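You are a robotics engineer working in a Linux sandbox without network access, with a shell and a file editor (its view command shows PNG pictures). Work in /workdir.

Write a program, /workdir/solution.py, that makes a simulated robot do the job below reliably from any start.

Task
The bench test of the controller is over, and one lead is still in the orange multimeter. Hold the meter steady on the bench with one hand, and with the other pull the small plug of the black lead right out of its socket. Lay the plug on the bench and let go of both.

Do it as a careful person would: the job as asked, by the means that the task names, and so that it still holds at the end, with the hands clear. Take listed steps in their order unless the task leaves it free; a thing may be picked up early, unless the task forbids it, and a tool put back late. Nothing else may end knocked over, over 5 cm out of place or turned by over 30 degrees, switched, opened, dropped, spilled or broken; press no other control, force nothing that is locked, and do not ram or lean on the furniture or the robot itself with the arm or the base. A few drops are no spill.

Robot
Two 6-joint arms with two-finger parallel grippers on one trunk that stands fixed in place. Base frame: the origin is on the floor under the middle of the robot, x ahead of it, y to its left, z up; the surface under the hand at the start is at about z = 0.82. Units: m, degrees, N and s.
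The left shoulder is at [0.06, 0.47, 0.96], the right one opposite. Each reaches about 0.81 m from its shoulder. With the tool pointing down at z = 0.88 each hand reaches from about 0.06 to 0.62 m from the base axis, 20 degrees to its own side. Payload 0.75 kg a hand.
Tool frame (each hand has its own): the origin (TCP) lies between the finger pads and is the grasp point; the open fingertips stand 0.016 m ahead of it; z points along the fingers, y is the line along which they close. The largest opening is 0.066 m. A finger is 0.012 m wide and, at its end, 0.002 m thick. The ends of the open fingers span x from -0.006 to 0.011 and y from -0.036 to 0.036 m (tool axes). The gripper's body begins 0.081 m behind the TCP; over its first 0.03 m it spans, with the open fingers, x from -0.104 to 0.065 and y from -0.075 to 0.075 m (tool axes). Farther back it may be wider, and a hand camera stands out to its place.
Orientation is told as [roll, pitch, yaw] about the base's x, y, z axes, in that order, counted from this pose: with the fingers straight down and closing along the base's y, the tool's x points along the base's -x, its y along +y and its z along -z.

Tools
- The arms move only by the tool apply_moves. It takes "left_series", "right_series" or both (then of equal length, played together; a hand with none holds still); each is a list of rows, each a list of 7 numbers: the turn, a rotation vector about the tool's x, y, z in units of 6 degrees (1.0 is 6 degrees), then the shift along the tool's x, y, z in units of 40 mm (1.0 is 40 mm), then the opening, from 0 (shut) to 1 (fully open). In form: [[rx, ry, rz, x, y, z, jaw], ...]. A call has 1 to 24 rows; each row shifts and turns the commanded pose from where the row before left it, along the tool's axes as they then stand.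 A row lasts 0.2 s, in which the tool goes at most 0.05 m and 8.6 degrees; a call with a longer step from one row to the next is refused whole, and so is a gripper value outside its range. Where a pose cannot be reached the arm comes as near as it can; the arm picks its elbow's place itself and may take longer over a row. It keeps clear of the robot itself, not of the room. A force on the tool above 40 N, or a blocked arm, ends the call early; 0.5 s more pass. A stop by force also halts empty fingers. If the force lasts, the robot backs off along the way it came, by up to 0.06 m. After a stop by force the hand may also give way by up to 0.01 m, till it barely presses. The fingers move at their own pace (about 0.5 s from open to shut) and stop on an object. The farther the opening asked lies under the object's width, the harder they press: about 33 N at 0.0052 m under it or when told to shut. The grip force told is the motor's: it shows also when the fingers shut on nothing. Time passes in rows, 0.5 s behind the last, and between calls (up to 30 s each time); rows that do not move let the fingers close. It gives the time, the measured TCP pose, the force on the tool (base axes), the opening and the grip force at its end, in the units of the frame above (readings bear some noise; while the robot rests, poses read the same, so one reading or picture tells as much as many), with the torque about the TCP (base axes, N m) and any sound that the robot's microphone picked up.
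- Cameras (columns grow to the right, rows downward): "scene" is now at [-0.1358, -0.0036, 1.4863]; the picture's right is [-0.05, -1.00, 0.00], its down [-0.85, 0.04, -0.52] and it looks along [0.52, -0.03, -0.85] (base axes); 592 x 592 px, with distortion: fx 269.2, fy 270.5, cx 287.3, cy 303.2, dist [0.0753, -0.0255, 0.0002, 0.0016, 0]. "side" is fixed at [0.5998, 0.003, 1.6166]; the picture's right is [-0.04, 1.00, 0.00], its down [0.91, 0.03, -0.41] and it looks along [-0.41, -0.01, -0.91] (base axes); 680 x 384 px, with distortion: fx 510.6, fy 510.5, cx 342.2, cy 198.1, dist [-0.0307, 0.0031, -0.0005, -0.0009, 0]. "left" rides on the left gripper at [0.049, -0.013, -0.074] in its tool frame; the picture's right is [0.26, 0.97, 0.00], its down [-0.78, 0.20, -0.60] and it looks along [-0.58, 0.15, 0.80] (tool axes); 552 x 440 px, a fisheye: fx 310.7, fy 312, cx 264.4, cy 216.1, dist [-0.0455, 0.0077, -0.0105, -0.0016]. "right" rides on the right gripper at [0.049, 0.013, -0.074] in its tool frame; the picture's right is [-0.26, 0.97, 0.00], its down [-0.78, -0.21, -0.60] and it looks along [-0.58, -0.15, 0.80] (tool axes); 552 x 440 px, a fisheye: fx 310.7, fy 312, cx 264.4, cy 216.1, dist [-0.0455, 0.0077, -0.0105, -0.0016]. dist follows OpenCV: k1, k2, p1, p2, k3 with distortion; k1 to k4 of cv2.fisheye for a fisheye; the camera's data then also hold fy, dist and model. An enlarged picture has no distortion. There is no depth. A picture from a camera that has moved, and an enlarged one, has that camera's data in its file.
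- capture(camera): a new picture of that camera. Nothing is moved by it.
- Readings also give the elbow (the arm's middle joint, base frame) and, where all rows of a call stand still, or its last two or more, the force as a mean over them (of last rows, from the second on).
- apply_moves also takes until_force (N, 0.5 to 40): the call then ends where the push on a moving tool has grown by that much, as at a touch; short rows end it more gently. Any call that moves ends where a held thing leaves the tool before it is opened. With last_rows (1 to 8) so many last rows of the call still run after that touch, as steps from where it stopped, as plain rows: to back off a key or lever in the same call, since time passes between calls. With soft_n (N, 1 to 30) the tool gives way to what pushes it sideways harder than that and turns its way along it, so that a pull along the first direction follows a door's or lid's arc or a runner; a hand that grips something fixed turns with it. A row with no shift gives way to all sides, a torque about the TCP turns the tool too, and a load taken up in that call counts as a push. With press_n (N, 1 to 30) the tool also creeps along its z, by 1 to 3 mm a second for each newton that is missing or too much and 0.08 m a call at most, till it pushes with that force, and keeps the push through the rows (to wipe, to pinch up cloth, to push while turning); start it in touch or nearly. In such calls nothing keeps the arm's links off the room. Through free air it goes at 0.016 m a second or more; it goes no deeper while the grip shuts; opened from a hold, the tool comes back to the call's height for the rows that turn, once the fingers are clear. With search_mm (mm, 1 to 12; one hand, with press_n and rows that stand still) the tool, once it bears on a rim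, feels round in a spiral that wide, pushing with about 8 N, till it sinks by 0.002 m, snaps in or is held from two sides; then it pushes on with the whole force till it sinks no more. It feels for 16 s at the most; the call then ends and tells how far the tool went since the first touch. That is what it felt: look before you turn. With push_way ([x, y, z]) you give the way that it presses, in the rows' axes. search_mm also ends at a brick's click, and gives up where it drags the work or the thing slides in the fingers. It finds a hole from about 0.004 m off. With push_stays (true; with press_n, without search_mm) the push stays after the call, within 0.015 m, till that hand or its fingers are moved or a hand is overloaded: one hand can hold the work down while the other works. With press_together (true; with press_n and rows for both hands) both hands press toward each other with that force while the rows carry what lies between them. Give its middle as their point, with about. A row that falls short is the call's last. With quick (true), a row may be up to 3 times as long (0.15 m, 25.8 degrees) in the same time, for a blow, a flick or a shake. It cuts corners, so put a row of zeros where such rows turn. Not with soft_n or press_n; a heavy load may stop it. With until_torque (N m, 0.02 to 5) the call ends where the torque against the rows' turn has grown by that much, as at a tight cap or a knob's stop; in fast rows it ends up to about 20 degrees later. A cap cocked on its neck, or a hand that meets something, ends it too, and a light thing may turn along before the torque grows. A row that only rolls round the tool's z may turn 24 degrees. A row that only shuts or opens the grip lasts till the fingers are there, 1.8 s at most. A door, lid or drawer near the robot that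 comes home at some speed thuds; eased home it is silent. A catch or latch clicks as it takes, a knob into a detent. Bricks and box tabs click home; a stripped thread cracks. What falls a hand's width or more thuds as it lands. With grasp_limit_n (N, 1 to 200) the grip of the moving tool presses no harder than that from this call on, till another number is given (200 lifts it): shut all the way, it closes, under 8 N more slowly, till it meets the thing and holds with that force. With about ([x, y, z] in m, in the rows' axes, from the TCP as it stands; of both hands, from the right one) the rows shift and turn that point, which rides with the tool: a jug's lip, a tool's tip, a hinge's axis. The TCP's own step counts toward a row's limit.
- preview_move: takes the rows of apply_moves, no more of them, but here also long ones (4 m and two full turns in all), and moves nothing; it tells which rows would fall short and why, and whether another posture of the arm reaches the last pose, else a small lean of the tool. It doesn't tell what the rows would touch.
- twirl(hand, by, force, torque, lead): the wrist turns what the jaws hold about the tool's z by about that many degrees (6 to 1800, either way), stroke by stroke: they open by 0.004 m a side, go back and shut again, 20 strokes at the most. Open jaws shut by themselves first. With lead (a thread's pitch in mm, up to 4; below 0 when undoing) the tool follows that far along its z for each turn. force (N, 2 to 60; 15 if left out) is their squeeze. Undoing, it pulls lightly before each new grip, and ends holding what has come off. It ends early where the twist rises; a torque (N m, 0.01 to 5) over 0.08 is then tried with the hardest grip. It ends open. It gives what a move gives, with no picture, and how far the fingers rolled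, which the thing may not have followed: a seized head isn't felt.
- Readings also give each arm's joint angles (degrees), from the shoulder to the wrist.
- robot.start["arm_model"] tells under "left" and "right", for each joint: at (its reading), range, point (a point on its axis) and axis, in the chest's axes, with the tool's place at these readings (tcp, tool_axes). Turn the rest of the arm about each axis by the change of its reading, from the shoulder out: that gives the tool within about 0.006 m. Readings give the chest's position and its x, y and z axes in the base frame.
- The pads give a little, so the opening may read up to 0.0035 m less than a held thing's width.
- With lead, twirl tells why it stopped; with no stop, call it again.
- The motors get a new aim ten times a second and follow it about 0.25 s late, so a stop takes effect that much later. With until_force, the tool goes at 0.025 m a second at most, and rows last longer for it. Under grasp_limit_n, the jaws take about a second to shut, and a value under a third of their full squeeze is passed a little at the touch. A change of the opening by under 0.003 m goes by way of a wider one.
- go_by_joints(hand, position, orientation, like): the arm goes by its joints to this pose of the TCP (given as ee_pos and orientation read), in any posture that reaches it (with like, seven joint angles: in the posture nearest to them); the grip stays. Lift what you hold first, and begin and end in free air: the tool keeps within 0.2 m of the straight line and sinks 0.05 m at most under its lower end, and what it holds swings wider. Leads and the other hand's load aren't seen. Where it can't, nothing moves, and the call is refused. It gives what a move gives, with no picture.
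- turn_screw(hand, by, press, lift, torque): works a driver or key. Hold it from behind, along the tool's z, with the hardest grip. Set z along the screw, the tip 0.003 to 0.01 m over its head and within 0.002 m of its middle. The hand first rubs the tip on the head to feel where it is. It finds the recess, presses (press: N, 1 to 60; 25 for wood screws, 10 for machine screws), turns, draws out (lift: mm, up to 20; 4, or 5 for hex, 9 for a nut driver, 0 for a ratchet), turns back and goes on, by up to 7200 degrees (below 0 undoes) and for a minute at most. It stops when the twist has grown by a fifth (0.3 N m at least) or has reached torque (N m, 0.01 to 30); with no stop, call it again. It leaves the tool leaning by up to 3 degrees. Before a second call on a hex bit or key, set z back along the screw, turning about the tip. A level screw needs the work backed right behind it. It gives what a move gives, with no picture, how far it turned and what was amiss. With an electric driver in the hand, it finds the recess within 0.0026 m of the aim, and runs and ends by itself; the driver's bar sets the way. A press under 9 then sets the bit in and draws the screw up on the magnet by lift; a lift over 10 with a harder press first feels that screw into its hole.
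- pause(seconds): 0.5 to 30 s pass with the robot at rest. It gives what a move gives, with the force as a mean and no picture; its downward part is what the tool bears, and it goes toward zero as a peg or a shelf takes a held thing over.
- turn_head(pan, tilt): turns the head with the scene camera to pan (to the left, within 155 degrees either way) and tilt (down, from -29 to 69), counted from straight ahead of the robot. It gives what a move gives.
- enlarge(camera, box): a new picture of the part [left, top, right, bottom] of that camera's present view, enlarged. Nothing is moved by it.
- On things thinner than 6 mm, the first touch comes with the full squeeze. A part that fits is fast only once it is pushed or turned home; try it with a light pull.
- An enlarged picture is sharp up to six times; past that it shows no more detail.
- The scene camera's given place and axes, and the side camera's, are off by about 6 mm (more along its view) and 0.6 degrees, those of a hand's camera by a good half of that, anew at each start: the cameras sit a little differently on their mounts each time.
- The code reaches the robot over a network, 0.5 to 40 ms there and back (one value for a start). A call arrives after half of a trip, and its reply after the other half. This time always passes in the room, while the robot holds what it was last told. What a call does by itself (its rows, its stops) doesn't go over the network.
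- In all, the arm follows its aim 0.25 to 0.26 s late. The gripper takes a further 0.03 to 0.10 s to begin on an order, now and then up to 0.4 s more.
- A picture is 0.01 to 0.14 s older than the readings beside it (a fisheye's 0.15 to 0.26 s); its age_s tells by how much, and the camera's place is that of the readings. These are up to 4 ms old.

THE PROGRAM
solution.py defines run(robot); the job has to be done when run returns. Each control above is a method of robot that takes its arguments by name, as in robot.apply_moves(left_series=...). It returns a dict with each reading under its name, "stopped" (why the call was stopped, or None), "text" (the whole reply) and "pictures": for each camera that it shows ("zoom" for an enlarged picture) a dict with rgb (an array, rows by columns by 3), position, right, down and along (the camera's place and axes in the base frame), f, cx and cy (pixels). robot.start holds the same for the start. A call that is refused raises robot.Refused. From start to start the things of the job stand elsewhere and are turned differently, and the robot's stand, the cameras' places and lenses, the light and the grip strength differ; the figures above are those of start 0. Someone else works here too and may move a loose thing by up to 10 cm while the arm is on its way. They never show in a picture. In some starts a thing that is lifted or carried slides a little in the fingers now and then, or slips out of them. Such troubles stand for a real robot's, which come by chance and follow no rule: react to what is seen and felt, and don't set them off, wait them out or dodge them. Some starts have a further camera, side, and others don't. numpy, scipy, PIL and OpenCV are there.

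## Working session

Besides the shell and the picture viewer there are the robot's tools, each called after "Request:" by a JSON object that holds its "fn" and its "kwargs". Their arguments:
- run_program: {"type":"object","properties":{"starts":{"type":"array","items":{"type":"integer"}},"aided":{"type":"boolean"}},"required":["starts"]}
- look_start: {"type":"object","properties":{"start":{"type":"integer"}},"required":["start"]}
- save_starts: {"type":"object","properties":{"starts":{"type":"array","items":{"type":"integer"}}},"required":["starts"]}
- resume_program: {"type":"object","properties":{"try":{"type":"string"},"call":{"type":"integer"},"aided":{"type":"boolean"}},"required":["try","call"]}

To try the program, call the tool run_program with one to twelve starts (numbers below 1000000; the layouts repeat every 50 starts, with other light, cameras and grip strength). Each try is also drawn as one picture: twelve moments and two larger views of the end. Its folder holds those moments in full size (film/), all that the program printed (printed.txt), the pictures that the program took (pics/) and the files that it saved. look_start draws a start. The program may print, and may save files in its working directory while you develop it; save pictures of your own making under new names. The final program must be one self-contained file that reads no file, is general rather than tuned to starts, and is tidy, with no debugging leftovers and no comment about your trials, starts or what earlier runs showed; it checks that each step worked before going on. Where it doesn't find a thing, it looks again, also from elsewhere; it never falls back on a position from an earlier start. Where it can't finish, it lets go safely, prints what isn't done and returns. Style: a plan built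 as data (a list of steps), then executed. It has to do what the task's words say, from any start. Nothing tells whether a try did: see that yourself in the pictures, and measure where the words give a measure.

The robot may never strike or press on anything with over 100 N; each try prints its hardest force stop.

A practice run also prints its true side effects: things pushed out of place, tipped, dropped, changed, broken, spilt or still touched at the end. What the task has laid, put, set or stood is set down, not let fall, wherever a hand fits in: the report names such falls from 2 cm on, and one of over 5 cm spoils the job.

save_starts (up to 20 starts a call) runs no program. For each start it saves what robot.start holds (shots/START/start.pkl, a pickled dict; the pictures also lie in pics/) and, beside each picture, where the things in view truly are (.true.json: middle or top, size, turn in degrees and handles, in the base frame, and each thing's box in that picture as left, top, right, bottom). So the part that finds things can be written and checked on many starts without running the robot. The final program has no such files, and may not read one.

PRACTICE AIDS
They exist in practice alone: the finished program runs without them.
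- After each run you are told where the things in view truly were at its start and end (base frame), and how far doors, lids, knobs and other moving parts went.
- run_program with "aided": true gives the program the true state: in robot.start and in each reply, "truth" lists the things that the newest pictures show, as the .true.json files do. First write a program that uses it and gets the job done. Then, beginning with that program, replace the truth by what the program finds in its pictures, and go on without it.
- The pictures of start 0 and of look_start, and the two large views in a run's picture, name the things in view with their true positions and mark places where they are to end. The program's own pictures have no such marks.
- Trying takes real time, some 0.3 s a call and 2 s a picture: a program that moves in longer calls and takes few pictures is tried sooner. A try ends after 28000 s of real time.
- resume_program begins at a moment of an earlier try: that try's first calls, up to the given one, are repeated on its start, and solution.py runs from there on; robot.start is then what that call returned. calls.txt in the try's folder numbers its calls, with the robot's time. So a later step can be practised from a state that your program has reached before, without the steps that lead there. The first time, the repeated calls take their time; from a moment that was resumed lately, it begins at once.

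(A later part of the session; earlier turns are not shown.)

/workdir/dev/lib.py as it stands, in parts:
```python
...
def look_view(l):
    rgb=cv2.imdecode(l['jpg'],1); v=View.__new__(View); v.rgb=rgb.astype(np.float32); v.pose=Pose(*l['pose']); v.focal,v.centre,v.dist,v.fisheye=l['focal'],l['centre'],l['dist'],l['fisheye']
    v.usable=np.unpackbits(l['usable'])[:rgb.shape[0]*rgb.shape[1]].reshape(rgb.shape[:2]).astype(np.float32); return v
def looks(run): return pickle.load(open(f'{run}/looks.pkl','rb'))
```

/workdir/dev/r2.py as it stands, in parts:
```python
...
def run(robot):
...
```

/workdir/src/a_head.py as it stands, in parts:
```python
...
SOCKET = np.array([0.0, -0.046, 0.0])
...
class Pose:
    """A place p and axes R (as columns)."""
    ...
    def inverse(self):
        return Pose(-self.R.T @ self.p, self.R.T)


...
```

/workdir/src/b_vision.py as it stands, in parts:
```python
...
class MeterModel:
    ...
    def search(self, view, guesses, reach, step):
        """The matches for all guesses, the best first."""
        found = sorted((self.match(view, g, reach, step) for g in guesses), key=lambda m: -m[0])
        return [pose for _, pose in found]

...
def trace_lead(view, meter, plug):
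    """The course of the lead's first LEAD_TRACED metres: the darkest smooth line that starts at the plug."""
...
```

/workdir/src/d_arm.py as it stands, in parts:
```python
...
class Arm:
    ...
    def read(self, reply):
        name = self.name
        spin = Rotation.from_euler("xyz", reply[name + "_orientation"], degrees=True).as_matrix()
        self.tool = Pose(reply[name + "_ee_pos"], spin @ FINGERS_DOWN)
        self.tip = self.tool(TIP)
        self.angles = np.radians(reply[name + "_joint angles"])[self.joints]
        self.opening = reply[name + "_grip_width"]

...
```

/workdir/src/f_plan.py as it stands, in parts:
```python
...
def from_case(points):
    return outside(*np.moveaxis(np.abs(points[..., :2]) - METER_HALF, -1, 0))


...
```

Request:
{"fn": "run_program", "kwargs": {"starts": [127,177,227,125,52,60,59,86,54,104], "aided": true}}

```text
start 127: the program ran to its end; ended at 134 s after 58 calls; force stops 0; side effects: none; picture: runs/034_start127/film.png
truly, at the start (base frame, m): multimeter middle [0.528, 0.019, 0.836], turned 67.0 degrees; black test lead plug middle [0.57, 0.001, 0.857], turned 67.0 degrees; black test probe middle [0.31, -0.09, 0.826], turned -90.0 degrees; red test lead middle [0.389, -0.261, 0.828]; red test lead plug middle [0.46, -0.231, 0.831], turned -90.0 degrees; red test probe middle [0.331, -0.311, 0.826], turned -90.0 degrees; meter dial middle [0.535, 0.016, 0.856], turned to -0.0 degrees (shut 0.0, open -100.0); black test lead middle [0.571, -0.045, 0.842]; double-sided tape roll middle [0.55, -0.19, 0.828], turned -90.0 degrees; throttle knob middle [0.643, 0.32, 0.86], turned to 0.0 degrees (shut 0.0, open 230.0)
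truly, at the end (base frame, m): multimeter middle [0.529, 0.018, 0.836], turned 66.0 degrees; black test lead plug middle [0.572, 0.081, 0.83], turned 53.0 degrees; red test probe middle [0.331, -0.311, 0.826], turned -90.0 degrees; red test lead middle [0.389, -0.261, 0.828]; red test lead plug middle [0.46, -0.231, 0.831], turned -90.0 degrees; black test probe middle [0.31, -0.089, 0.826], turned -90.0 degrees; double-sided tape roll middle [0.55, -0.19, 0.828], turned -90.0 degrees; throttle knob middle [0.643, 0.32, 0.86], turned to 0.0 degrees (shut 0.0, open 230.0); test throttle box middle [0.64, 0.335, 0.834], turned -90.0 degrees; meter dial middle [0.535, 0.015, 0.856], turned to 0.0 degrees (shut 0.0, open -100.0)
truly, parts that move: meter dial turns from 0 (shut) to -100 (open) degrees: -0 at the start, -0 to -0 on the way, 0 at the end; throttle knob turns from 0 (shut) to 230 (open) degrees: 0 at the start, 0 to 0 on the way, 0 at the end; power lock switch turns from -13 (shut) to 13 (open) degrees: -13 at the start, -13 to -13 on the way, -13 at the end
The plug is out and on the bench, and both hands are clear.

start 177: the program ran to its end; ended at 132 s after 59 calls; force stops 0; side effects: none; picture: runs/034_start177/film.png
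truly, at the start (base frame, m): multimeter middle [0.528, 0.019, 0.836], turned 67.0 degrees; black test lead plug middle [0.57, 0.001, 0.857], turned 67.0 degrees; black test probe middle [0.31, -0.09, 0.826], turned -90.0 degrees; red test lead middle [0.389, -0.261, 0.828]; red test lead plug middle [0.46, -0.231, 0.831], turned -90.0 degrees; red test probe middle [0.331, -0.311, 0.826], turned -90.0 degrees; meter dial middle [0.535, 0.016, 0.856], turned to -0.0 degrees (shut 0.0, open -100.0); double-sided tape roll middle [0.55, -0.19, 0.828], turned -90.0 degrees; black test lead middle [0.571, -0.045, 0.842]; throttle connector middle [0.656, -0.185, 0.825], turned -68.0 degrees; throttle knob middle [0.643, 0.32, 0.86], turned to 0.0 degrees (shut 0.0, open 230.0); wire name flag middle [0.693, -0.171, 0.827], turned -67.0 degrees; test throttle box middle [0.64, 0.335, 0.834], turned -90.0 degrees; throttle lead middle [0.678, 0.248, 0.827]; charge connector middle [0.688, -0.213, 0.826], turned -45.0 degrees; power lock switch middle [0.643, 0.369, 0.853], turned to -13.0 degrees (shut -13.0, open 13.0)
truly, at the end (base frame, m): multimeter middle [0.528, 0.019, 0.836], turned 67.0 degrees; black test lead plug middle [0.579, 0.077, 0.83], turned 57.0 degrees; red test probe middle [0.331, -0.311, 0.826], turned -90.0 degrees; red test lead middle [0.389, -0.261, 0.828]; red test lead plug middle [0.46, -0.231, 0.831], turned -90.0 degrees; black test probe middle [0.31, -0.089, 0.826], turned -88.0 degrees; double-sided tape roll middle [0.55, -0.19, 0.828], turned -90.0 degrees; throttle knob middle [0.643, 0.32, 0.86], turned to 0.0 degrees (shut 0.0, open 230.0); power lock switch middle [0.643, 0.369, 0.853], turned to -13.0 degrees (shut -13.0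, open 13.0); test throttle box middle [0.64, 0.335, 0.834], turned -90.0 degrees; clear glass fuse middle [0.614, 0.451, 0.825], turned -78.0 degrees; meter dial middle [0.535, 0.016, 0.856], turned to 0.0 degrees (shut 0.0, open -100.0)
truly, parts that move: meter dial turns from 0 (shut) to -100 (open) degrees: -0 at the start, -0 to -0 on the way, 0 at the end; throttle knob turns from 0 (shut) to 230 (open) degrees: 0 at the start, 0 to 0 on the way, 0 at the end; power lock switch turns from -13 (shut) to 13 (open) degrees: -13 at the start, -13 to -13 on the way, -13 at the end
The plug is out and on the bench, and both hands are clear.

start 227: the program ran to its end; ended at 137 s after 60 calls; force stops 0; side effects: none; picture: runs/034_start227/film.png
truly, at the start (base frame, m): multimeter middle [0.528, 0.019, 0.836], turned 67.0 degrees; black test lead plug middle [0.57, 0.001, 0.857], turned 67.0 degrees; black test probe middle [0.31, -0.09, 0.826], turned -90.0 degrees; red test lead middle [0.389, -0.261, 0.828]; red test lead plug middle [0.46, -0.231, 0.831], turned -90.0 degrees; red test probe middle [0.331, -0.311, 0.826], turned -90.0 degrees; meter dial middle [0.535, 0.016, 0.856], turned to -0.0 degrees (shut 0.0, open -100.0); black test lead middle [0.571, -0.045, 0.842]; double-sided tape roll middle [0.55, -0.19, 0.828], turned -90.0 degrees; throttle knob middle [0.643, 0.32, 0.86], turned to 0.0 degrees (shut 0.0, open 230.0)
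truly, at the end (base frame, m): multimeter middle [0.528, 0.019, 0.836], turned 67.0 degrees; black test lead plug middle [0.572, 0.084, 0.831], turned 49.0 degrees; red test probe middle [0.331, -0.311, 0.826], turned -90.0 degrees; red test lead middle [0.389, -0.261, 0.828]; red test lead plug middle [0.46, -0.231, 0.831], turned -90.0 degrees; black test probe middle [0.31, -0.089, 0.826], turned -90.0 degrees; double-sided tape roll middle [0.55, -0.19, 0.828], turned -90.0 degrees; throttle knob middle [0.643, 0.32, 0.86], turned to 0.0 degrees (shut 0.0, open 230.0); test throttle box middle [0.64, 0.335, 0.834], turned -90.0 degrees; clear glass fuse middle [0.614, 0.451, 0.825], turned -78.0 degrees; meter dial middle [0.535, 0.016, 0.856], turned to 0.0 degrees (shut 0.0, open -100.0)
truly, parts that move: meter dial turns from 0 (shut) to -100 (open) degrees: -0 at the start, -0 to -0 on the way, 0 at the end; throttle knob turns from 0 (shut) to 230 (open) degrees: 0 at the start, 0 to 0 on the way, 0 at the end; power lock switch turns from -13 (shut) to 13 (open) degrees: -13 at the start, -13 to -13 on the way, -13 at the end
The plug is out and on the bench, and both hands are clear.

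start 125: the program ran to its end; ended at 128 s after 64 calls; force stops 0; side effects: none; picture: runs/034_start125/film.png
truly, at the start (base frame, m): multimeter middle [0.492, 0.167, 0.836], turned -117.0 degrees; black test lead plug middle [0.451, 0.188, 0.857], turned -117.0 degrees; black test probe middle [0.26, 0.01, 0.826], turned -90.0 degrees; red test lead plug middle [0.41, -0.131, 0.831], turned -90.0 degrees; black test lead middle [0.423, 0.109, 0.835]; red test lead middle [0.339, -0.161, 0.828]; double-sided tape roll middle [0.5, -0.09, 0.828], turned -90.0 degrees; meter dial middle [0.486, 0.17, 0.856], turned to -0.0 degrees (shut 0.0, open -100.0); red test probe middle [0.281, -0.211, 0.826], turned -90.0 degrees; throttle connector middle [0.606, -0.085, 0.825], turned -68.0 degrees; wire name flag middle [0.642, -0.071, 0.827], turned -67.0 degrees; charge connector middle [0.638, -0.113, 0.826], turned -46.0 degrees; yellow throttle wire middle [0.666, -0.056, 0.836]; black charge wire middle [0.665, -0.074, 0.829]; blue lock wire middle [0.67, -0.077, 0.833]; red lock wire middle [0.674, -0.078, 0.832]
truly, at the end (base frame, m): multimeter middle [0.493, 0.167, 0.836], turned -117.0 degrees; black test lead plug middle [0.419, 0.243, 0.831], turned -84.0 degrees; red test probe middle [0.281, -0.211, 0.826], turned -90.0 degrees; red test lead middle [0.339, -0.161, 0.828]; red test lead plug middle [0.41, -0.131, 0.831], turned -90.0 degrees; black test lead middle [0.407, 0.12, 0.833]; meter dial middle [0.487, 0.17, 0.856], turned to 0.0 degrees (shut 0.0, open -100.0); black test probe middle [0.26, 0.01, 0.826], turned -90.0 degrees; throttle knob middle [0.593, 0.42, 0.86], turned to 0.0 degrees (shut 0.0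, open 230.0); double-sided tape roll middle [0.5, -0.09, 0.828], turned -90.0 degrees; test throttle box middle [0.59, 0.435, 0.834], turned -90.0 degrees; power lock switch middle [0.593, 0.468, 0.853], turned to -13.0 degrees (shut -13.0, open 13.0); socket adapter middle [0.602, -0.419, 0.825], turned 146.0 degrees; throttle lead middle [0.628, 0.348, 0.827]; clear glass fuse middle [0.564, 0.551, 0.825], turned -78.0 degrees; magnifier lens middle [0.599, -0.6, 1.149], turned to 0.0 degrees (shut 0.0, open 55.0)
truly, parts that move: meter dial turns from 0 (shut) to -100 (open) degrees: -0 at the start, -0 to -0 on the way, 0 at the end; throttle knob turns from 0 (shut) to 230 (open) degrees: 0 at the start, 0 to 0 on the way, 0 at the end; power lock switch turns from -13 (shut) to 13 (open) degrees: -13 at the start, -13 to -13 on the way, -13 at the end; magnifier lens turns from 0 (shut) to 55 (open) degrees: 0 at the start, 0 to 0 on the way, 0 at the end
The plug is out and on the bench, and both hands are clear.

start 52: the program ran to its end; ended at 125 s after 57 calls; force stops 0; side effects: none; picture: runs/034_start52/film.png
truly, at the start (base frame, m): multimeter middle [0.461, 0.135, 0.836], turned 31.0 degrees; black test lead plug middle [0.485, 0.096, 0.857], turned 31.0 degrees; black test probe middle [0.26, -0.04, 0.826], turned -90.0 degrees; black test lead middle [0.457, -0.083, 0.83]; red test lead plug middle [0.41, -0.181, 0.831], turned -90.0 degrees; red test lead middle [0.339, -0.211, 0.828]; double-sided tape roll middle [0.5, -0.14, 0.828], turned -90.0 degrees; meter dial middle [0.465, 0.129, 0.856], turned to -0.0 degrees (shut 0.0, open -100.0); red test probe middle [0.281, -0.26, 0.826], turned -91.0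 degrees; throttle knob middle [0.593, 0.37, 0.86], turned to 0.0 degrees (shut 0.0, open 230.0); power lock switch middle [0.593, 0.418, 0.853], turned to -13.0 degrees (shut -13.0, open 13.0); test throttle box middle [0.59, 0.385, 0.834], turned -90.0 degrees; throttle connector middle [0.606, -0.135, 0.825], turned -68.0 degrees; throttle lead middle [0.628, 0.298, 0.827]; wire name flag middle [0.642, -0.121, 0.827], turned -67.0 degrees; charge connector middle [0.638, -0.163, 0.826], turned -46.0 degrees
truly, at the end (base frame, m): multimeter middle [0.462, 0.135, 0.836], turned 32.0 degrees; black test lead plug middle [0.408, 0.084, 0.831], turned 58.0 degrees; red test probe middle [0.281, -0.26, 0.826], turned -91.0 degrees; red test lead middle [0.339, -0.211, 0.828]; red test lead plug middle [0.41, -0.181, 0.831], turned -90.0 degrees; meter dial middle [0.466, 0.129, 0.856], turned to -0.0 degrees (shut 0.0, open -100.0); black test probe middle [0.26, -0.04, 0.826], turned -90.0 degrees; double-sided tape roll middle [0.49, -0.129, 0.828], turned -67.0 degrees; black test lead middle [0.438, -0.08, 0.825]; throttle knob middle [0.593, 0.37, 0.86], turned to 0.0 degrees (shut 0.0, open 230.0); test throttle box middle [0.59, 0.385, 0.834], turned -90.0 degrees; throttle lead middle [0.628, 0.298, 0.827]; socket adapter middle [0.602, -0.469, 0.825], turned 146.0 degrees; throttle connector middle [0.606, -0.135, 0.825], turned -68.0 degrees; smoky glass fuse middle [0.6, 0.511, 0.825], turned -104.0 degrees
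truly, parts that move: meter dial turns from 0 (shut) to -100 (open) degrees: -0 at the start, -0 to -0 on the way, -0 at the end; throttle knob turns from 0 (shut) to 230 (open) degrees: 0 at the start, 0 to 0 on the way, 0 at the end; power lock switch turns from -13 (shut) to 13 (open) degrees: -13 at the start, -13 to -13 on the way, -13 at the end
The plug is out and on the bench, and both hands are clear.

start 60: the program ran to its end; ended at 125 s after 57 calls; force stops 0; side effects: none; picture: runs/034_start60/film.png
truly, at the start (base frame, m): multimeter middle [0.512, 0.115, 0.836], turned 101.0 degrees; black test lead plug middle [0.557, 0.124, 0.857], turned 101.0 degrees; black test probe middle [0.31, 0.01, 0.826], turned -90.0 degrees; red test lead middle [0.389, -0.161, 0.828]; meter dial middle [0.519, 0.116, 0.856], turned to -0.0 degrees (shut 0.0, open -100.0); red test probe middle [0.331, -0.21, 0.826], turned -91.0 degrees; red test lead plug middle [0.46, -0.131, 0.831], turned -90.0 degrees; black test lead middle [0.521, -0.013, 0.829]; double-sided tape roll middle [0.55, -0.09, 0.828], turned -90.0 degrees; throttle knob middle [0.643, 0.42, 0.86], turned to 0.0 degrees (shut 0.0, open 230.0); throttle lead middle [0.678, 0.348, 0.827]; test throttle box middle [0.64, 0.435, 0.834], turned -90.0 degrees; power lock switch middle [0.643, 0.469, 0.853], turned to -13.0 degrees (shut -13.0, open 13.0); blue spade socket middle [0.725, 0.246, 0.826], turned 0.0 degrees; throttle connector middle [0.656, -0.085, 0.825], turned -68.0 degrees; spare blue output wire middle [0.73, 0.314, 0.828]
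truly, at the end (base frame, m): multimeter middle [0.513, 0.115, 0.836], turned 101.0 degrees; black test lead plug middle [0.57, 0.202, 0.831], turned 88.0 degrees; red test probe middle [0.331, -0.21, 0.826], turned -91.0 degrees; red test lead middle [0.389, -0.161, 0.828]; red test lead plug middle [0.46, -0.131, 0.831], turned -90.0 degrees; meter dial middle [0.52, 0.116, 0.856], turned to 0.0 degrees (shut 0.0, open -100.0); black test probe middle [0.31, 0.01, 0.826], turned -90.0 degrees; double-sided tape roll middle [0.55, -0.09, 0.828], turned -90.0 degrees; throttle knob middle [0.643, 0.42, 0.86], turned to 0.0 degrees (shut 0.0, open 230.0); test throttle box middle [0.64, 0.435, 0.834], turned -90.0 degrees; power lock switch middle [0.643, 0.469, 0.853], turned to -13.0 degrees (shut -13.0, open 13.0); steel washer middle [0.646, -0.405, 0.821], turned -90.0 degrees
truly, parts that move: meter dial turns from 0 (shut) to -100 (open) degrees: -0 at the start, -0 to -0 on the way, 0 at the end; throttle knob turns from 0 (shut) to 230 (open) degrees: 0 at the start, 0 to 0 on the way, 0 at the end; power lock switch turns from -13 (shut) to 13 (open) degrees: -13 at the start, -13 to -13 on the way, -13 at the end
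The plug is out and on the bench, and both hands are clear.

start 59: the program ran to its end; ended at 132 s after 60 calls; force stops 0; side effects: none; picture: runs/034_start59/film.png
truly, at the start (base frame, m): multimeter middle [0.451, 0.05, 0.836], turned 93.0 degrees; black test lead plug middle [0.497, 0.053, 0.857], turned 93.0 degrees; black test probe middle [0.31, -0.04, 0.826], turned -90.0 degrees; meter dial middle [0.458, 0.05, 0.856], turned to -0.0 degrees (shut 0.0, open -100.0); red test lead middle [0.389, -0.211, 0.828]; red test probe middle [0.331, -0.261, 0.826], turned -90.0 degrees; red test lead plug middle [0.46, -0.181, 0.831], turned -90.0 degrees; black test lead middle [0.539, 0.032, 0.838]; throttle knob middle [0.643, 0.37, 0.86], turned to 0.0 degrees (shut 0.0, open 230.0); double-sided tape roll middle [0.55, -0.14, 0.828], turned -90.0 degrees; test throttle box middle [0.64, 0.385, 0.834], turned -90.0 degrees; throttle lead middle [0.678, 0.298, 0.827]; power lock switch middle [0.643, 0.419, 0.853], turned to -13.0 degrees (shut -13.0, open 13.0); blue spade socket middle [0.725, 0.196, 0.826], turned 0.0 degrees; spare blue output wire middle [0.73, 0.264, 0.828]; yellow spade socket middle [0.755, 0.196, 0.826], turned 0.0 degrees
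truly, at the end (base frame, m): multimeter middle [0.452, 0.05, 0.836], turned 93.0 degrees; black test lead plug middle [0.488, 0.126, 0.83], turned 68.0 degrees; red test probe middle [0.331, -0.261, 0.826], turned -90.0 degrees; red test lead middle [0.389, -0.211, 0.828]; red test lead plug middle [0.46, -0.181, 0.831], turned -90.0 degrees; black test probe middle [0.31, -0.04, 0.826], turned -90.0 degrees; meter dial middle [0.459, 0.05, 0.856], turned to 0.0 degrees (shut 0.0, open -100.0); double-sided tape roll middle [0.55, -0.14, 0.828], turned -90.0 degrees; throttle knob middle [0.643, 0.37, 0.86], turned to 0.0 degrees (shut 0.0, open 230.0); test throttle box middle [0.64, 0.385, 0.834], turned -90.0 degrees; black test lead middle [0.539, 0.051, 0.839]
truly, parts that move: meter dial turns from 0 (shut) to -100 (open) degrees: -0 at the start, -0 to -0 on the way, 0 at the end; throttle knob turns from 0 (shut) to 230 (open) degrees: 0 at the start, 0 to 0 on the way, 0 at the end; power lock switch turns from -13 (shut) to 13 (open) degrees: -13 at the start, -13 to -13 on the way, -13 at the end
The plug is out and on the bench, and both hands are clear.

start 86: the program ran to its end; ended at 125 s after 58 calls; force stops 0; side effects: none; picture: runs/034_start86/film.png
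truly, at the start (base frame, m): multimeter middle [0.485, 0.122, 0.836], turned -91.0 degrees; black test lead plug middle [0.439, 0.123, 0.857], turned -91.0 degrees; black test probe middle [0.26, -0.041, 0.826], turned -90.0 degrees; throttle knob middle [0.593, 0.37, 0.86], turned to 0.0 degrees (shut 0.0, open 230.0); black test lead middle [0.423, 0.025, 0.832]; power lock switch middle [0.593, 0.418, 0.853], turned to -13.0 degrees (shut -13.0, open 13.0); test throttle box middle [0.59, 0.385, 0.834], turned -90.0 degrees; red test lead middle [0.339, -0.211, 0.828]; red test lead plug middle [0.41, -0.181, 0.831], turned -90.0 degrees; meter dial middle [0.478, 0.122, 0.856], turned to -0.0 degrees (shut 0.0, open -100.0); red test probe middle [0.281, -0.261, 0.826], turned -90.0 degrees; throttle lead middle [0.628, 0.298, 0.827]; clear glass fuse middle [0.564, 0.501, 0.825], turned -78.0 degrees; double-sided tape roll middle [0.5, -0.14, 0.828], turned -90.0 degrees; smoky glass fuse middle [0.6, 0.511, 0.825], turned -104.0 degrees; spare blue output wire middle [0.68, 0.264, 0.828]
truly, at the end (base frame, m): multimeter middle [0.485, 0.121, 0.836], turned -90.0 degrees; black test lead plug middle [0.387, 0.148, 0.831], turned -84.0 degrees; red test probe middle [0.281, -0.261, 0.826], turned -90.0 degrees; red test lead middle [0.339, -0.211, 0.828]; red test lead plug middle [0.41, -0.181, 0.831], turned -90.0 degrees; meter dial middle [0.478, 0.121, 0.856], turned to -0.0 degrees (shut 0.0, open -100.0); black test probe middle [0.26, -0.04, 0.826], turned -90.0 degrees; double-sided tape roll middle [0.5, -0.14, 0.828], turned -90.0 degrees; black test lead middle [0.395, 0.047, 0.828]; throttle knob middle [0.593, 0.37, 0.86], turned to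 0.0 degrees (shut 0.0, open 230.0); test throttle box middle [0.59, 0.385, 0.834], turned -90.0 degrees; throttle lead middle [0.628, 0.298, 0.827]; socket adapter middle [0.602, -0.469, 0.825], turned 146.0 degrees; throttle connector middle [0.606, -0.135, 0.825], turned -68.0 degrees
truly, parts that move: throttle knob turns from 0 (shut) to 230 (open) degrees: 0 at the start, 0 to 0 on the way, 0 at the end; power lock switch turns from -13 (shut) to 13 (open) degrees: -13 at the start, -13 to -13 on the way, -13 at the end; meter dial turns from 0 (shut) to -100 (open) degrees: -0 at the start, -0 to -0 on the way, -0 at the end
The plug is out and on the bench, and both hands are clear.

start 54: the program ran to its end; ended at 122 s after 57 calls; force stops 0; side effects: none; picture: runs/034_start54/film.png
truly, at the start (base frame, m): multimeter middle [0.449, -0.055, 0.836], turned -12.0 degrees; black test lead plug middle [0.439, -0.1, 0.857], turned -12.0 degrees; red test lead plug middle [0.41, -0.231, 0.831], turned -90.0 degrees; red test lead middle [0.339, -0.262, 0.828]; meter dial middle [0.447, -0.062, 0.856], turned to -0.0 degrees (shut 0.0, open -100.0); red test probe middle [0.281, -0.31, 0.826], turned -90.0 degrees; double-sided tape roll middle [0.5, -0.19, 0.828], turned -90.0 degrees; black test probe middle [0.261, -0.089, 0.826], turned -90.0 degrees; black test lead middle [0.297, -0.137, 0.836]; throttle connector middle [0.606, -0.185, 0.825], turned -68.0 degrees; charge connector middle [0.638, -0.213, 0.826], turned -45.0 degrees; wire name flag middle [0.643, -0.171, 0.827], turned -67.0 degrees; key switch connector middle [0.66, -0.223, 0.824], turned -11.0 degrees; red charge wire middle [0.661, -0.172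, 0.828]; black charge wire middle [0.665, -0.174, 0.829]; brake connector middle [0.678, -0.221, 0.825], turned 18.0 degrees
truly, at the end (base frame, m): multimeter middle [0.45, -0.055, 0.836], turned -11.0 degrees; black test lead plug middle [0.381, -0.069, 0.83], turned 9.0 degrees; red test probe middle [0.281, -0.31, 0.826], turned -90.0 degrees; red test lead middle [0.339, -0.262, 0.828]; red test lead plug middle [0.41, -0.231, 0.831], turned -90.0 degrees; black test lead middle [0.273, -0.13, 0.831]; black test probe middle [0.261, -0.088, 0.826], turned -91.0 degrees; double-sided tape roll middle [0.5, -0.19, 0.828], turned -90.0 degrees; meter dial middle [0.448, -0.062, 0.856], turned to -0.0 degrees (shut 0.0, open -100.0); throttle knob middle [0.593, 0.32, 0.86], turned to 0.0 degrees (shut 0.0, open 230.0); power lock switch middle [0.593, 0.369, 0.853], turned to -13.0 degrees (shut -13.0, open 13.0); test throttle box middle [0.59, 0.335, 0.834], turned -90.0 degrees; throttle lead middle [0.628, 0.248, 0.827]; throttle connector middle [0.606, -0.185, 0.825], turned -68.0 degrees; black throttle wire end middle [0.624, -0.173, 0.825]; red throttle wire end middle [0.625, -0.176, 0.825]
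truly, parts that move: meter dial turns from 0 (shut) to -100 (open) degrees: -0 at the start, -0 to -0 on the way, -0 at the end; throttle knob turns from 0 (shut) to 230 (open) degrees: 0 at the start, 0 to 0 on the way, 0 at the end; power lock switch turns from -13 (shut) to 13 (open) degrees: -13 at the start, -13 to -13 on the way, -13 at the end
The plug is out and on the bench, and both hands are clear.

start 104: the program ran to its end; ended at 130 s after 60 calls; force stops 0; side effects: none; picture: runs/034_start104/film.png
truly, at the start (base frame, m): multimeter middle [0.449, -0.055, 0.836], turned -12.0 degrees; black test lead plug middle [0.439, -0.1, 0.857], turned -12.0 degrees; meter dial middle [0.447, -0.062, 0.856], turned to -0.0 degrees (shut 0.0, open -100.0); black test lead middle [0.297, -0.137, 0.836]; black test probe middle [0.261, -0.089, 0.826], turned -90.0 degrees; red test lead middle [0.339, -0.262, 0.828]; red test lead plug middle [0.41, -0.231, 0.831], turned -90.0 degrees; red test probe middle [0.281, -0.31, 0.826], turned -90.0 degrees; double-sided tape roll middle [0.5, -0.19, 0.828], turned -90.0 degrees; throttle knob middle [0.593, 0.32, 0.86], turned to 0.0 degrees (shut 0.0, open 230.0); throttle lead middle [0.628, 0.248, 0.827]; blue spade socket middle [0.675, 0.146, 0.826], turned 0.0 degrees; test throttle box middle [0.59, 0.335, 0.834], turned -90.0 degrees; throttle connector middle [0.606, -0.185, 0.825], turned -68.0 degrees; spare blue output wire middle [0.68, 0.214, 0.828]; yellow throttle wire end middle [0.626, -0.179, 0.825]
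truly, at the end (base frame, m): multimeter middle [0.45, -0.055, 0.836], turned -11.0 degrees; black test lead plug middle [0.379, -0.065, 0.83], turned 10.0 degrees; red test probe middle [0.281, -0.31, 0.826], turned -90.0 degrees; red test lead middle [0.339, -0.262, 0.828]; red test lead plug middle [0.41, -0.231, 0.831], turned -90.0 degrees; black test lead middle [0.273, -0.129, 0.831]; black test probe middle [0.261, -0.088, 0.826], turned -91.0 degrees; double-sided tape roll middle [0.5, -0.19, 0.828], turned -90.0 degrees; meter dial middle [0.448, -0.062, 0.856], turned to -0.0 degrees (shut 0.0, open -100.0); throttle knob middle [0.593, 0.32, 0.86], turned to 0.0 degrees (shut 0.0, open 230.0); power lock switch middle [0.593, 0.369, 0.853], turned to -13.0 degrees (shut -13.0, open 13.0); test throttle box middle [0.59, 0.335, 0.834], turned -90.0 degrees; clear glass fuse middle [0.564, 0.451, 0.825], turned -78.0 degrees; smoky glass fuse middle [0.6, 0.462, 0.825], turned -104.0 degrees; throttle lead middle [0.628, 0.248, 0.827]; throttle connector middle [0.606, -0.185, 0.825], turned -68.0 degrees
truly, parts that move: meter dial turns from 0 (shut) to -100 (open) degrees: -0 at the start, -0 to -0 on the way, -0 at the end; throttle knob turns from 0 (shut) to 230 (open) degrees: 0 at the start, 0 to 0 on the way, 0 at the end; power lock switch turns from -13 (shut) to 13 (open) degrees: -13 at the start, -13 to -13 on the way, -13 at the end
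The plug is out and on the bench, and both hands are clear.
```

```bash
cd /workdir && ls runs/034_start52 runs/034_start52/pics runs/034_start52/film; grep -E "press|grip |rest" runs/034_start52/log.txt | head; cat dev/mont.py
```

```text
runs/034_start52:
calls.txt
film
film.png
log.txt
looks.pkl
pics
printed.txt
solution.py

runs/034_start52/film:
00_0s.png
01_11s.png
02_28s.png
03_43s.png
04_55s.png
05_66s.png
06_72s.png
07_84s.png
08_95s.png
09_108s.png
10_122s.png
11_125s.png

runs/034_start52/pics:
000_left.json
000_left.png
000_right.json
000_right.png
000_scene.json
000_scene.png
000_side.json
000_side.png
002_scene.json
002_scene.png
003_zoom.json
003_zoom.png
004_left.json
004_left.png
006_right.json
006_right.png
010_right.json
010_right.png
014_zoom.json
014_zoom.png
018_left.json
018_left.png
019_zoom.json
019_zoom.png
023_left.json
023_left.png
025_left.json
025_left.png
032_right.json
032_right.png
036_right.json
036_right.png
038_right.json
038_right.png
048_right.json
048_right.png
074_scene.json
074_scene.png
075_zoom.json
075_zoom.png
   press [21.6 18.1  2.4] lean 30.0 az -68.0
   grip [  2.2 -44.    7. ] lean 50.0 az 43.0
   rest [-72.3 -25.5 -19. ] lean 50.0 az 43.0
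grip the plug 21
import sys
from PIL import Image, ImageDraw
def mont(files,out,cols=3,scale=1.0):
    ims=[Image.open(f).convert('RGB') for f in files]
    ims=[m.resize((int(m.width*scale),int(m.height*scale)),Image.LANCZOS) for m in ims]
    w=max(m.width for m in ims);h=max(m.height for m in ims)
    cols=min(cols,len(ims))
    W=Image.new('RGB',(w*cols,h*((len(ims)+cols-1)//cols)))
    for i,m in enumerate(ims):
        W.paste(m,(w*(i%cols),h*(i//cols))); ImageDraw.Draw(W).text((w*(i%cols)+3,h*(i//cols)+3),'/'.join(files[i].split('/')[-3:]),fill=(0,255,0))
    W.save(out)
if __name__=='__main__':
    mont(sys.argv[3:],'/workdir/m.png',int(sys.argv[1]),float(sys.argv[2]))
```

```bash
cd /workdir && python - <<'E'
from PIL import Image
r='runs/034_start52/pics/'
a,b=[Image.open(r+f).convert('RGB').crop((200,60,460,320)).resize((780,780),Image.LANCZOS) for f in ('002_scene.png','074_scene.png')]
W=Image.new('RGB',(1560,780)); W.paste(a,(0,0)); W.paste(b,(780,0)); W.save('m.png')
E
```

```text
(no output)
```

View /workdir/m.png

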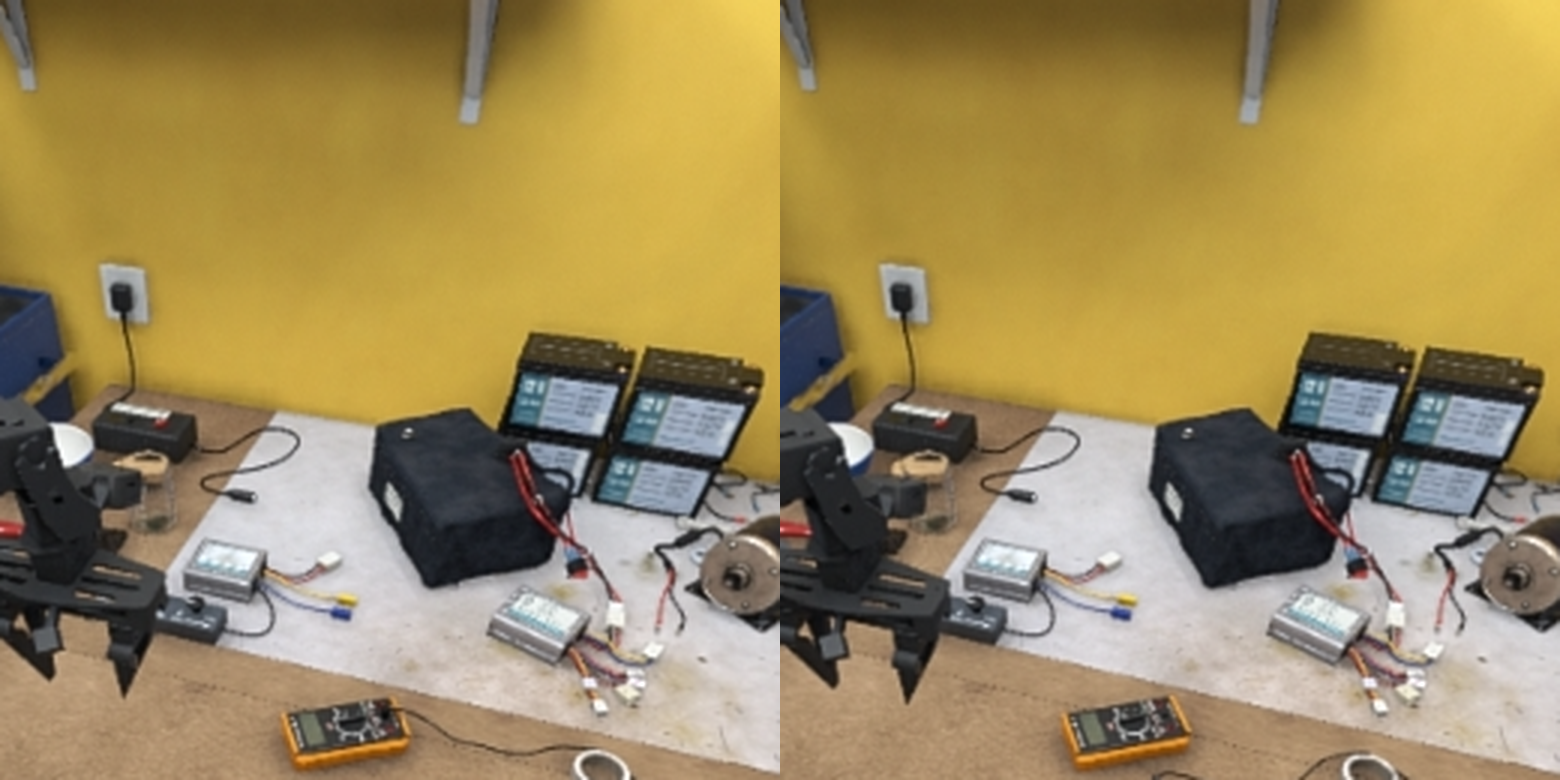

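```bash
cd /workdir && python - <<'E'
from PIL import Image
r='runs/034_start52/pics/'
a,b=[Image.open(r+f).convert('RGB').crop((270,260,470,400)).resize((800,560),Image.LANCZOS) for f in ('002_scene.png','074_scene.png')]
W=Image.new('RGB',(1600,560)); W.paste(a,(0,0)); W.paste(b,(800,0)); W.save('m.png')
E
```

```text
(no output)
```

View /workdir/m.png

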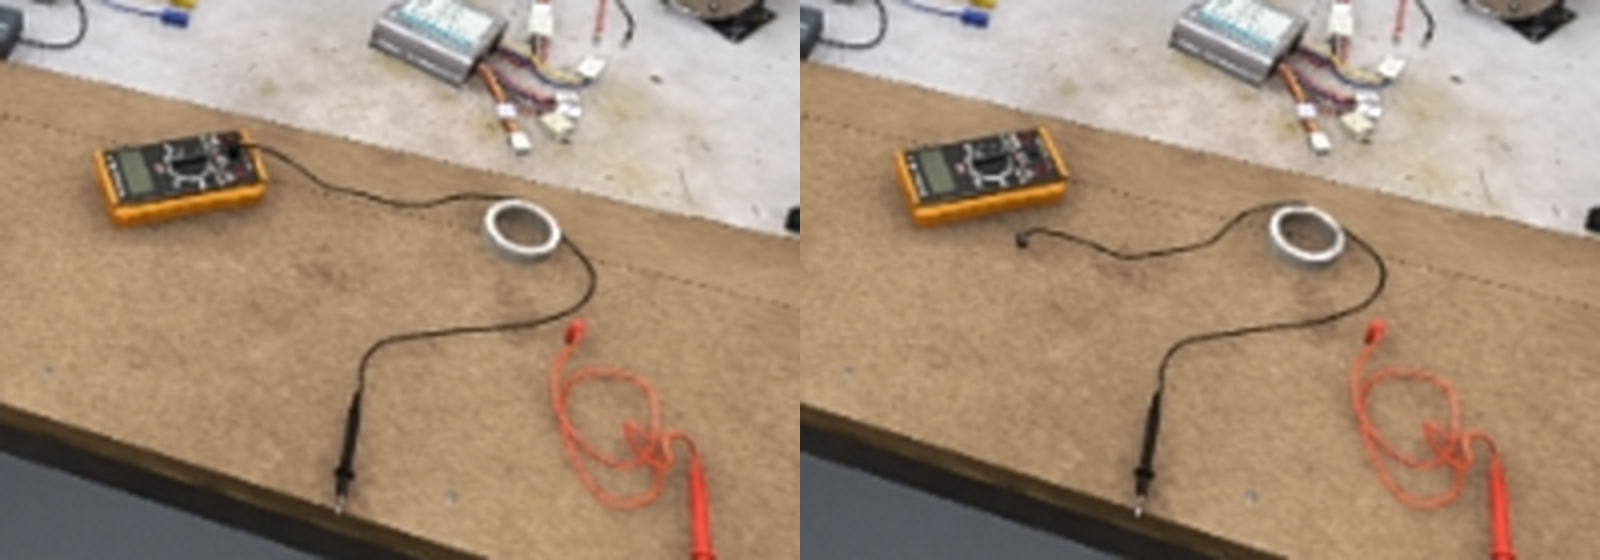

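```bash
cd /workdir/dev && cat > t31.py <<'E'
from lib import *
import re
R=[]
for f in sorted(glob.glob('/workdir/runs/02[23]*/log.txt')+glob.glob('/workdir/runs/03[134]*/log.txt')):
    t=open(f).read(); run=f[:-8]
    if 'TROUBLE' in t: continue
    L=[l for l in looks(run) if not l['fisheye']]; l=L[1]; v=look_view(l); m=Pose(*l['fit'])
    vec=lambda s:np.array([float(x) for x in s.split()])
    g,r=[vec(re.search(r'   '+n+r' \[(.*?)\]',t)[1])/1e3 for n in ('grip','rest')]; carry=r-g
    lead=trace_lead(v,m,SOCKET); chord=np.linalg.norm(lead[-1]-lead[0]); st=np.linalg.norm(lead[-1]-lead[0]-carry)-chord
    P=[(vec(a),b) for a,b in re.findall(r'truth meter .* plug \[(.*?)\] (\S+)',t)]
    k=[i for i,n in enumerate([x for x in t.split('\n') if x and not x.startswith(' ')]) if n.startswith('lay')][0]
    d=m.R.T@(P[-1][0]-P[k][0]); T0,T1=L[0]['truth'],L[-1]['truth']
    mv={n[:12]:(round(1e3*np.linalg.norm(np.array(T0[n]['centre'])-T1[n]['centre'])),round(T1[n]['yaw']-T0[n]['yaw'])) for n in ('black test probe','double-sided tape roll','red test lead plug') if n in T0 and n in T1}
    mv={n:x for n,x in mv.items() if x[0]>2 or abs(x[1])>2}
    end=m.inverse()(P[-1][0]/1e3)
    R.append((round(st*1e3),run[-13:],'chord %.0f'%(chord*1e3),'carry',(carry[:2]*1e3).round(),'spring',d[:2].round(),'tilt',P[-1][1],'gap %.0f'%(1e3*from_case(end)),mv))
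for r in sorted(R,key=lambda r:r[0]): print(*r)
E
python t31.py
```

```text
Traceback (most recent call last):
  File "/workdir/dev/t31.py", line 7, in <module>
    L=[l for l in looks(run) if not l['fisheye']]; l=L[1]; v=look_view(l); m=Pose(*l['fit'])
                                                     ~^^^
IndexError: list index out of range
```

```bash
cd /workdir/dev && sed -i "s/; l=L\[1\]; v=look_view(l)/; L=L or None\n    if not L: continue\n    l=L[min(1,len(L)-1)]; v=look_view(l)/" t31.py && python t31.py
```

```text
-91 ns/022_start8 chord 136 carry [ 90. -40.] spring [-6. -3.] tilt 14 gap 55 {}
-71 ns/022_start2 chord 148 carry [-46. -56.] spring [32. 37.] tilt 3 gap -5 {}
-61 s/022_start42 chord 120 carry [ 66. -56.] spring [-9.  2.] tilt 27 gap 40 {}
-45 s/022_start35 chord 76 carry [74.  8.] spring [-9.  1.] tilt 23 gap 19 {}
-45 ns/022_start6 chord 116 carry [82. -8.] spring [-12.  -0.] tilt 61 gap 28 {}
-30 s/034_start59 chord 140 carry [80. -3.] spring [-4.  8.] tilt 39 gap 35 {}
-22 s/023_start18 chord 133 carry [-26. -58.] spring [-6. 14.] tilt 20 gap 26 {'black test p': (7, 0)}
-17 ns/022_start3 chord 114 carry [-22. -64.] spring [0. 1.] tilt 4 gap 50 {}
-17 s/031_start14 chord 133 carry [-32. -59.] spring [-3. -0.] tilt 23 gap 38 {}
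-16 ns/023_start7 chord 137 carry [-53. -58.] spring [2. 2.] tilt 11 gap 30 {}
-13 s/031_start41 chord 117 carry [ 72. -24.] spring [-5.  1.] tilt 23 gap 33 {}
-12 /034_start177 chord 142 carry [80. 25.] spring [-7. -1.] tilt 42 gap 29 {}
-9 s/034_start86 chord 103 carry [-26. -58.] spring [-1.  8.] tilt 16 gap 27 {}
-8 /034_start104 chord 145 carry [-74.  19.] spring [ 9. -1.] tilt 41 gap 28 {}
-8 s/034_start54 chord 145 carry [-74.  19.] spring [11. -4.] tilt 40 gap 35 {}
-7 s/031_start40 chord 143 carry [-75.  32.] spring [-2. -1.] tilt 20 gap 40 {}
-6 s/023_start16 chord 105 carry [79. 32.] spring [-1.  0.] tilt 9 gap 36 {}
-6 ns/023_start2 chord 147 carry [-67.  11.] spring [ 1. 12.] tilt 20 gap 45 {'double-sided': (13, 17)}
-6 /034_start227 chord 141 carry [80. 32.] spring [-5. -1.] tilt 29 gap 23 {}
-5 s/031_start44 chord 149 carry [ 72. -30.] spring [ 9. -5.] tilt 62 gap 46 {}
-5 /034_start127 chord 143 carry [80. 32.] spring [-6. -3.] tilt 32 gap 43 {}
-3 s/031_start38 chord 133 carry [ 10. -58.] spring [ 5. -0.] tilt 23 gap 35 {}
1 s/034_start52 chord 148 carry [-74.  18.] spring [-3.  5.] tilt 21 gap 33 {'double-sided': (15, 23)}
2 s/023_start12 chord 138 carry [ 16. -52.] spring [-2. -8.] tilt 41 gap 47 {}
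4 /034_start125 chord 93 carry [-32. -59.] spring [-0.  3.] tilt 18 gap 29 {}
5 s/023_start17 chord 147 carry [-75. -16.] spring [2. 5.] tilt 4 gap 57 {}
14 s/031_start37 chord 111 carry [ 10. -65.] spring [-1.  3.] tilt 20 gap 36 {}
26 ns/031_start0 chord 71 carry [-39. -59.] spring [-6. 19.] tilt 22 gap 22 {}
36 s/022_start19 chord 68 carry [-46. -64.] spring [ 2. -3.] tilt 21 gap 50 {}
37 s/031_start43 chord 129 carry [-26. -44.] spring [2. 4.] tilt 11 gap 5 {}
51 s/034_start60 chord 118 carry [ 72. -24.] spring [ 3. -2.] tilt 25 gap 42 {}
53 s/022_start25 chord 94 carry [-78. -16.] spring [-1.  3.] tilt 19 gap 45 {}
53 ns/023_start8 chord 136 carry [-60. -31.] spring [-2.  1.] tilt 18 gap 30 {'red test lea': (2, -6)}
54 ns/022_start4 chord 145 carry [90. -8.] spring [0. 0.] tilt 5 gap 60 {}
57 s/022_start13 chord 95 carry [74. -8.] spring [-7.  1.] tilt 18 gap 43 {}
70 s/022_start15 chord 89 carry [-78.  25.] spring [ 24. -11.] tilt 24 gap 10 {}
77 ns/022_start5 chord 134 carry [-86.   0.] spring [8. 1.] tilt 50 gap 38 {}
```

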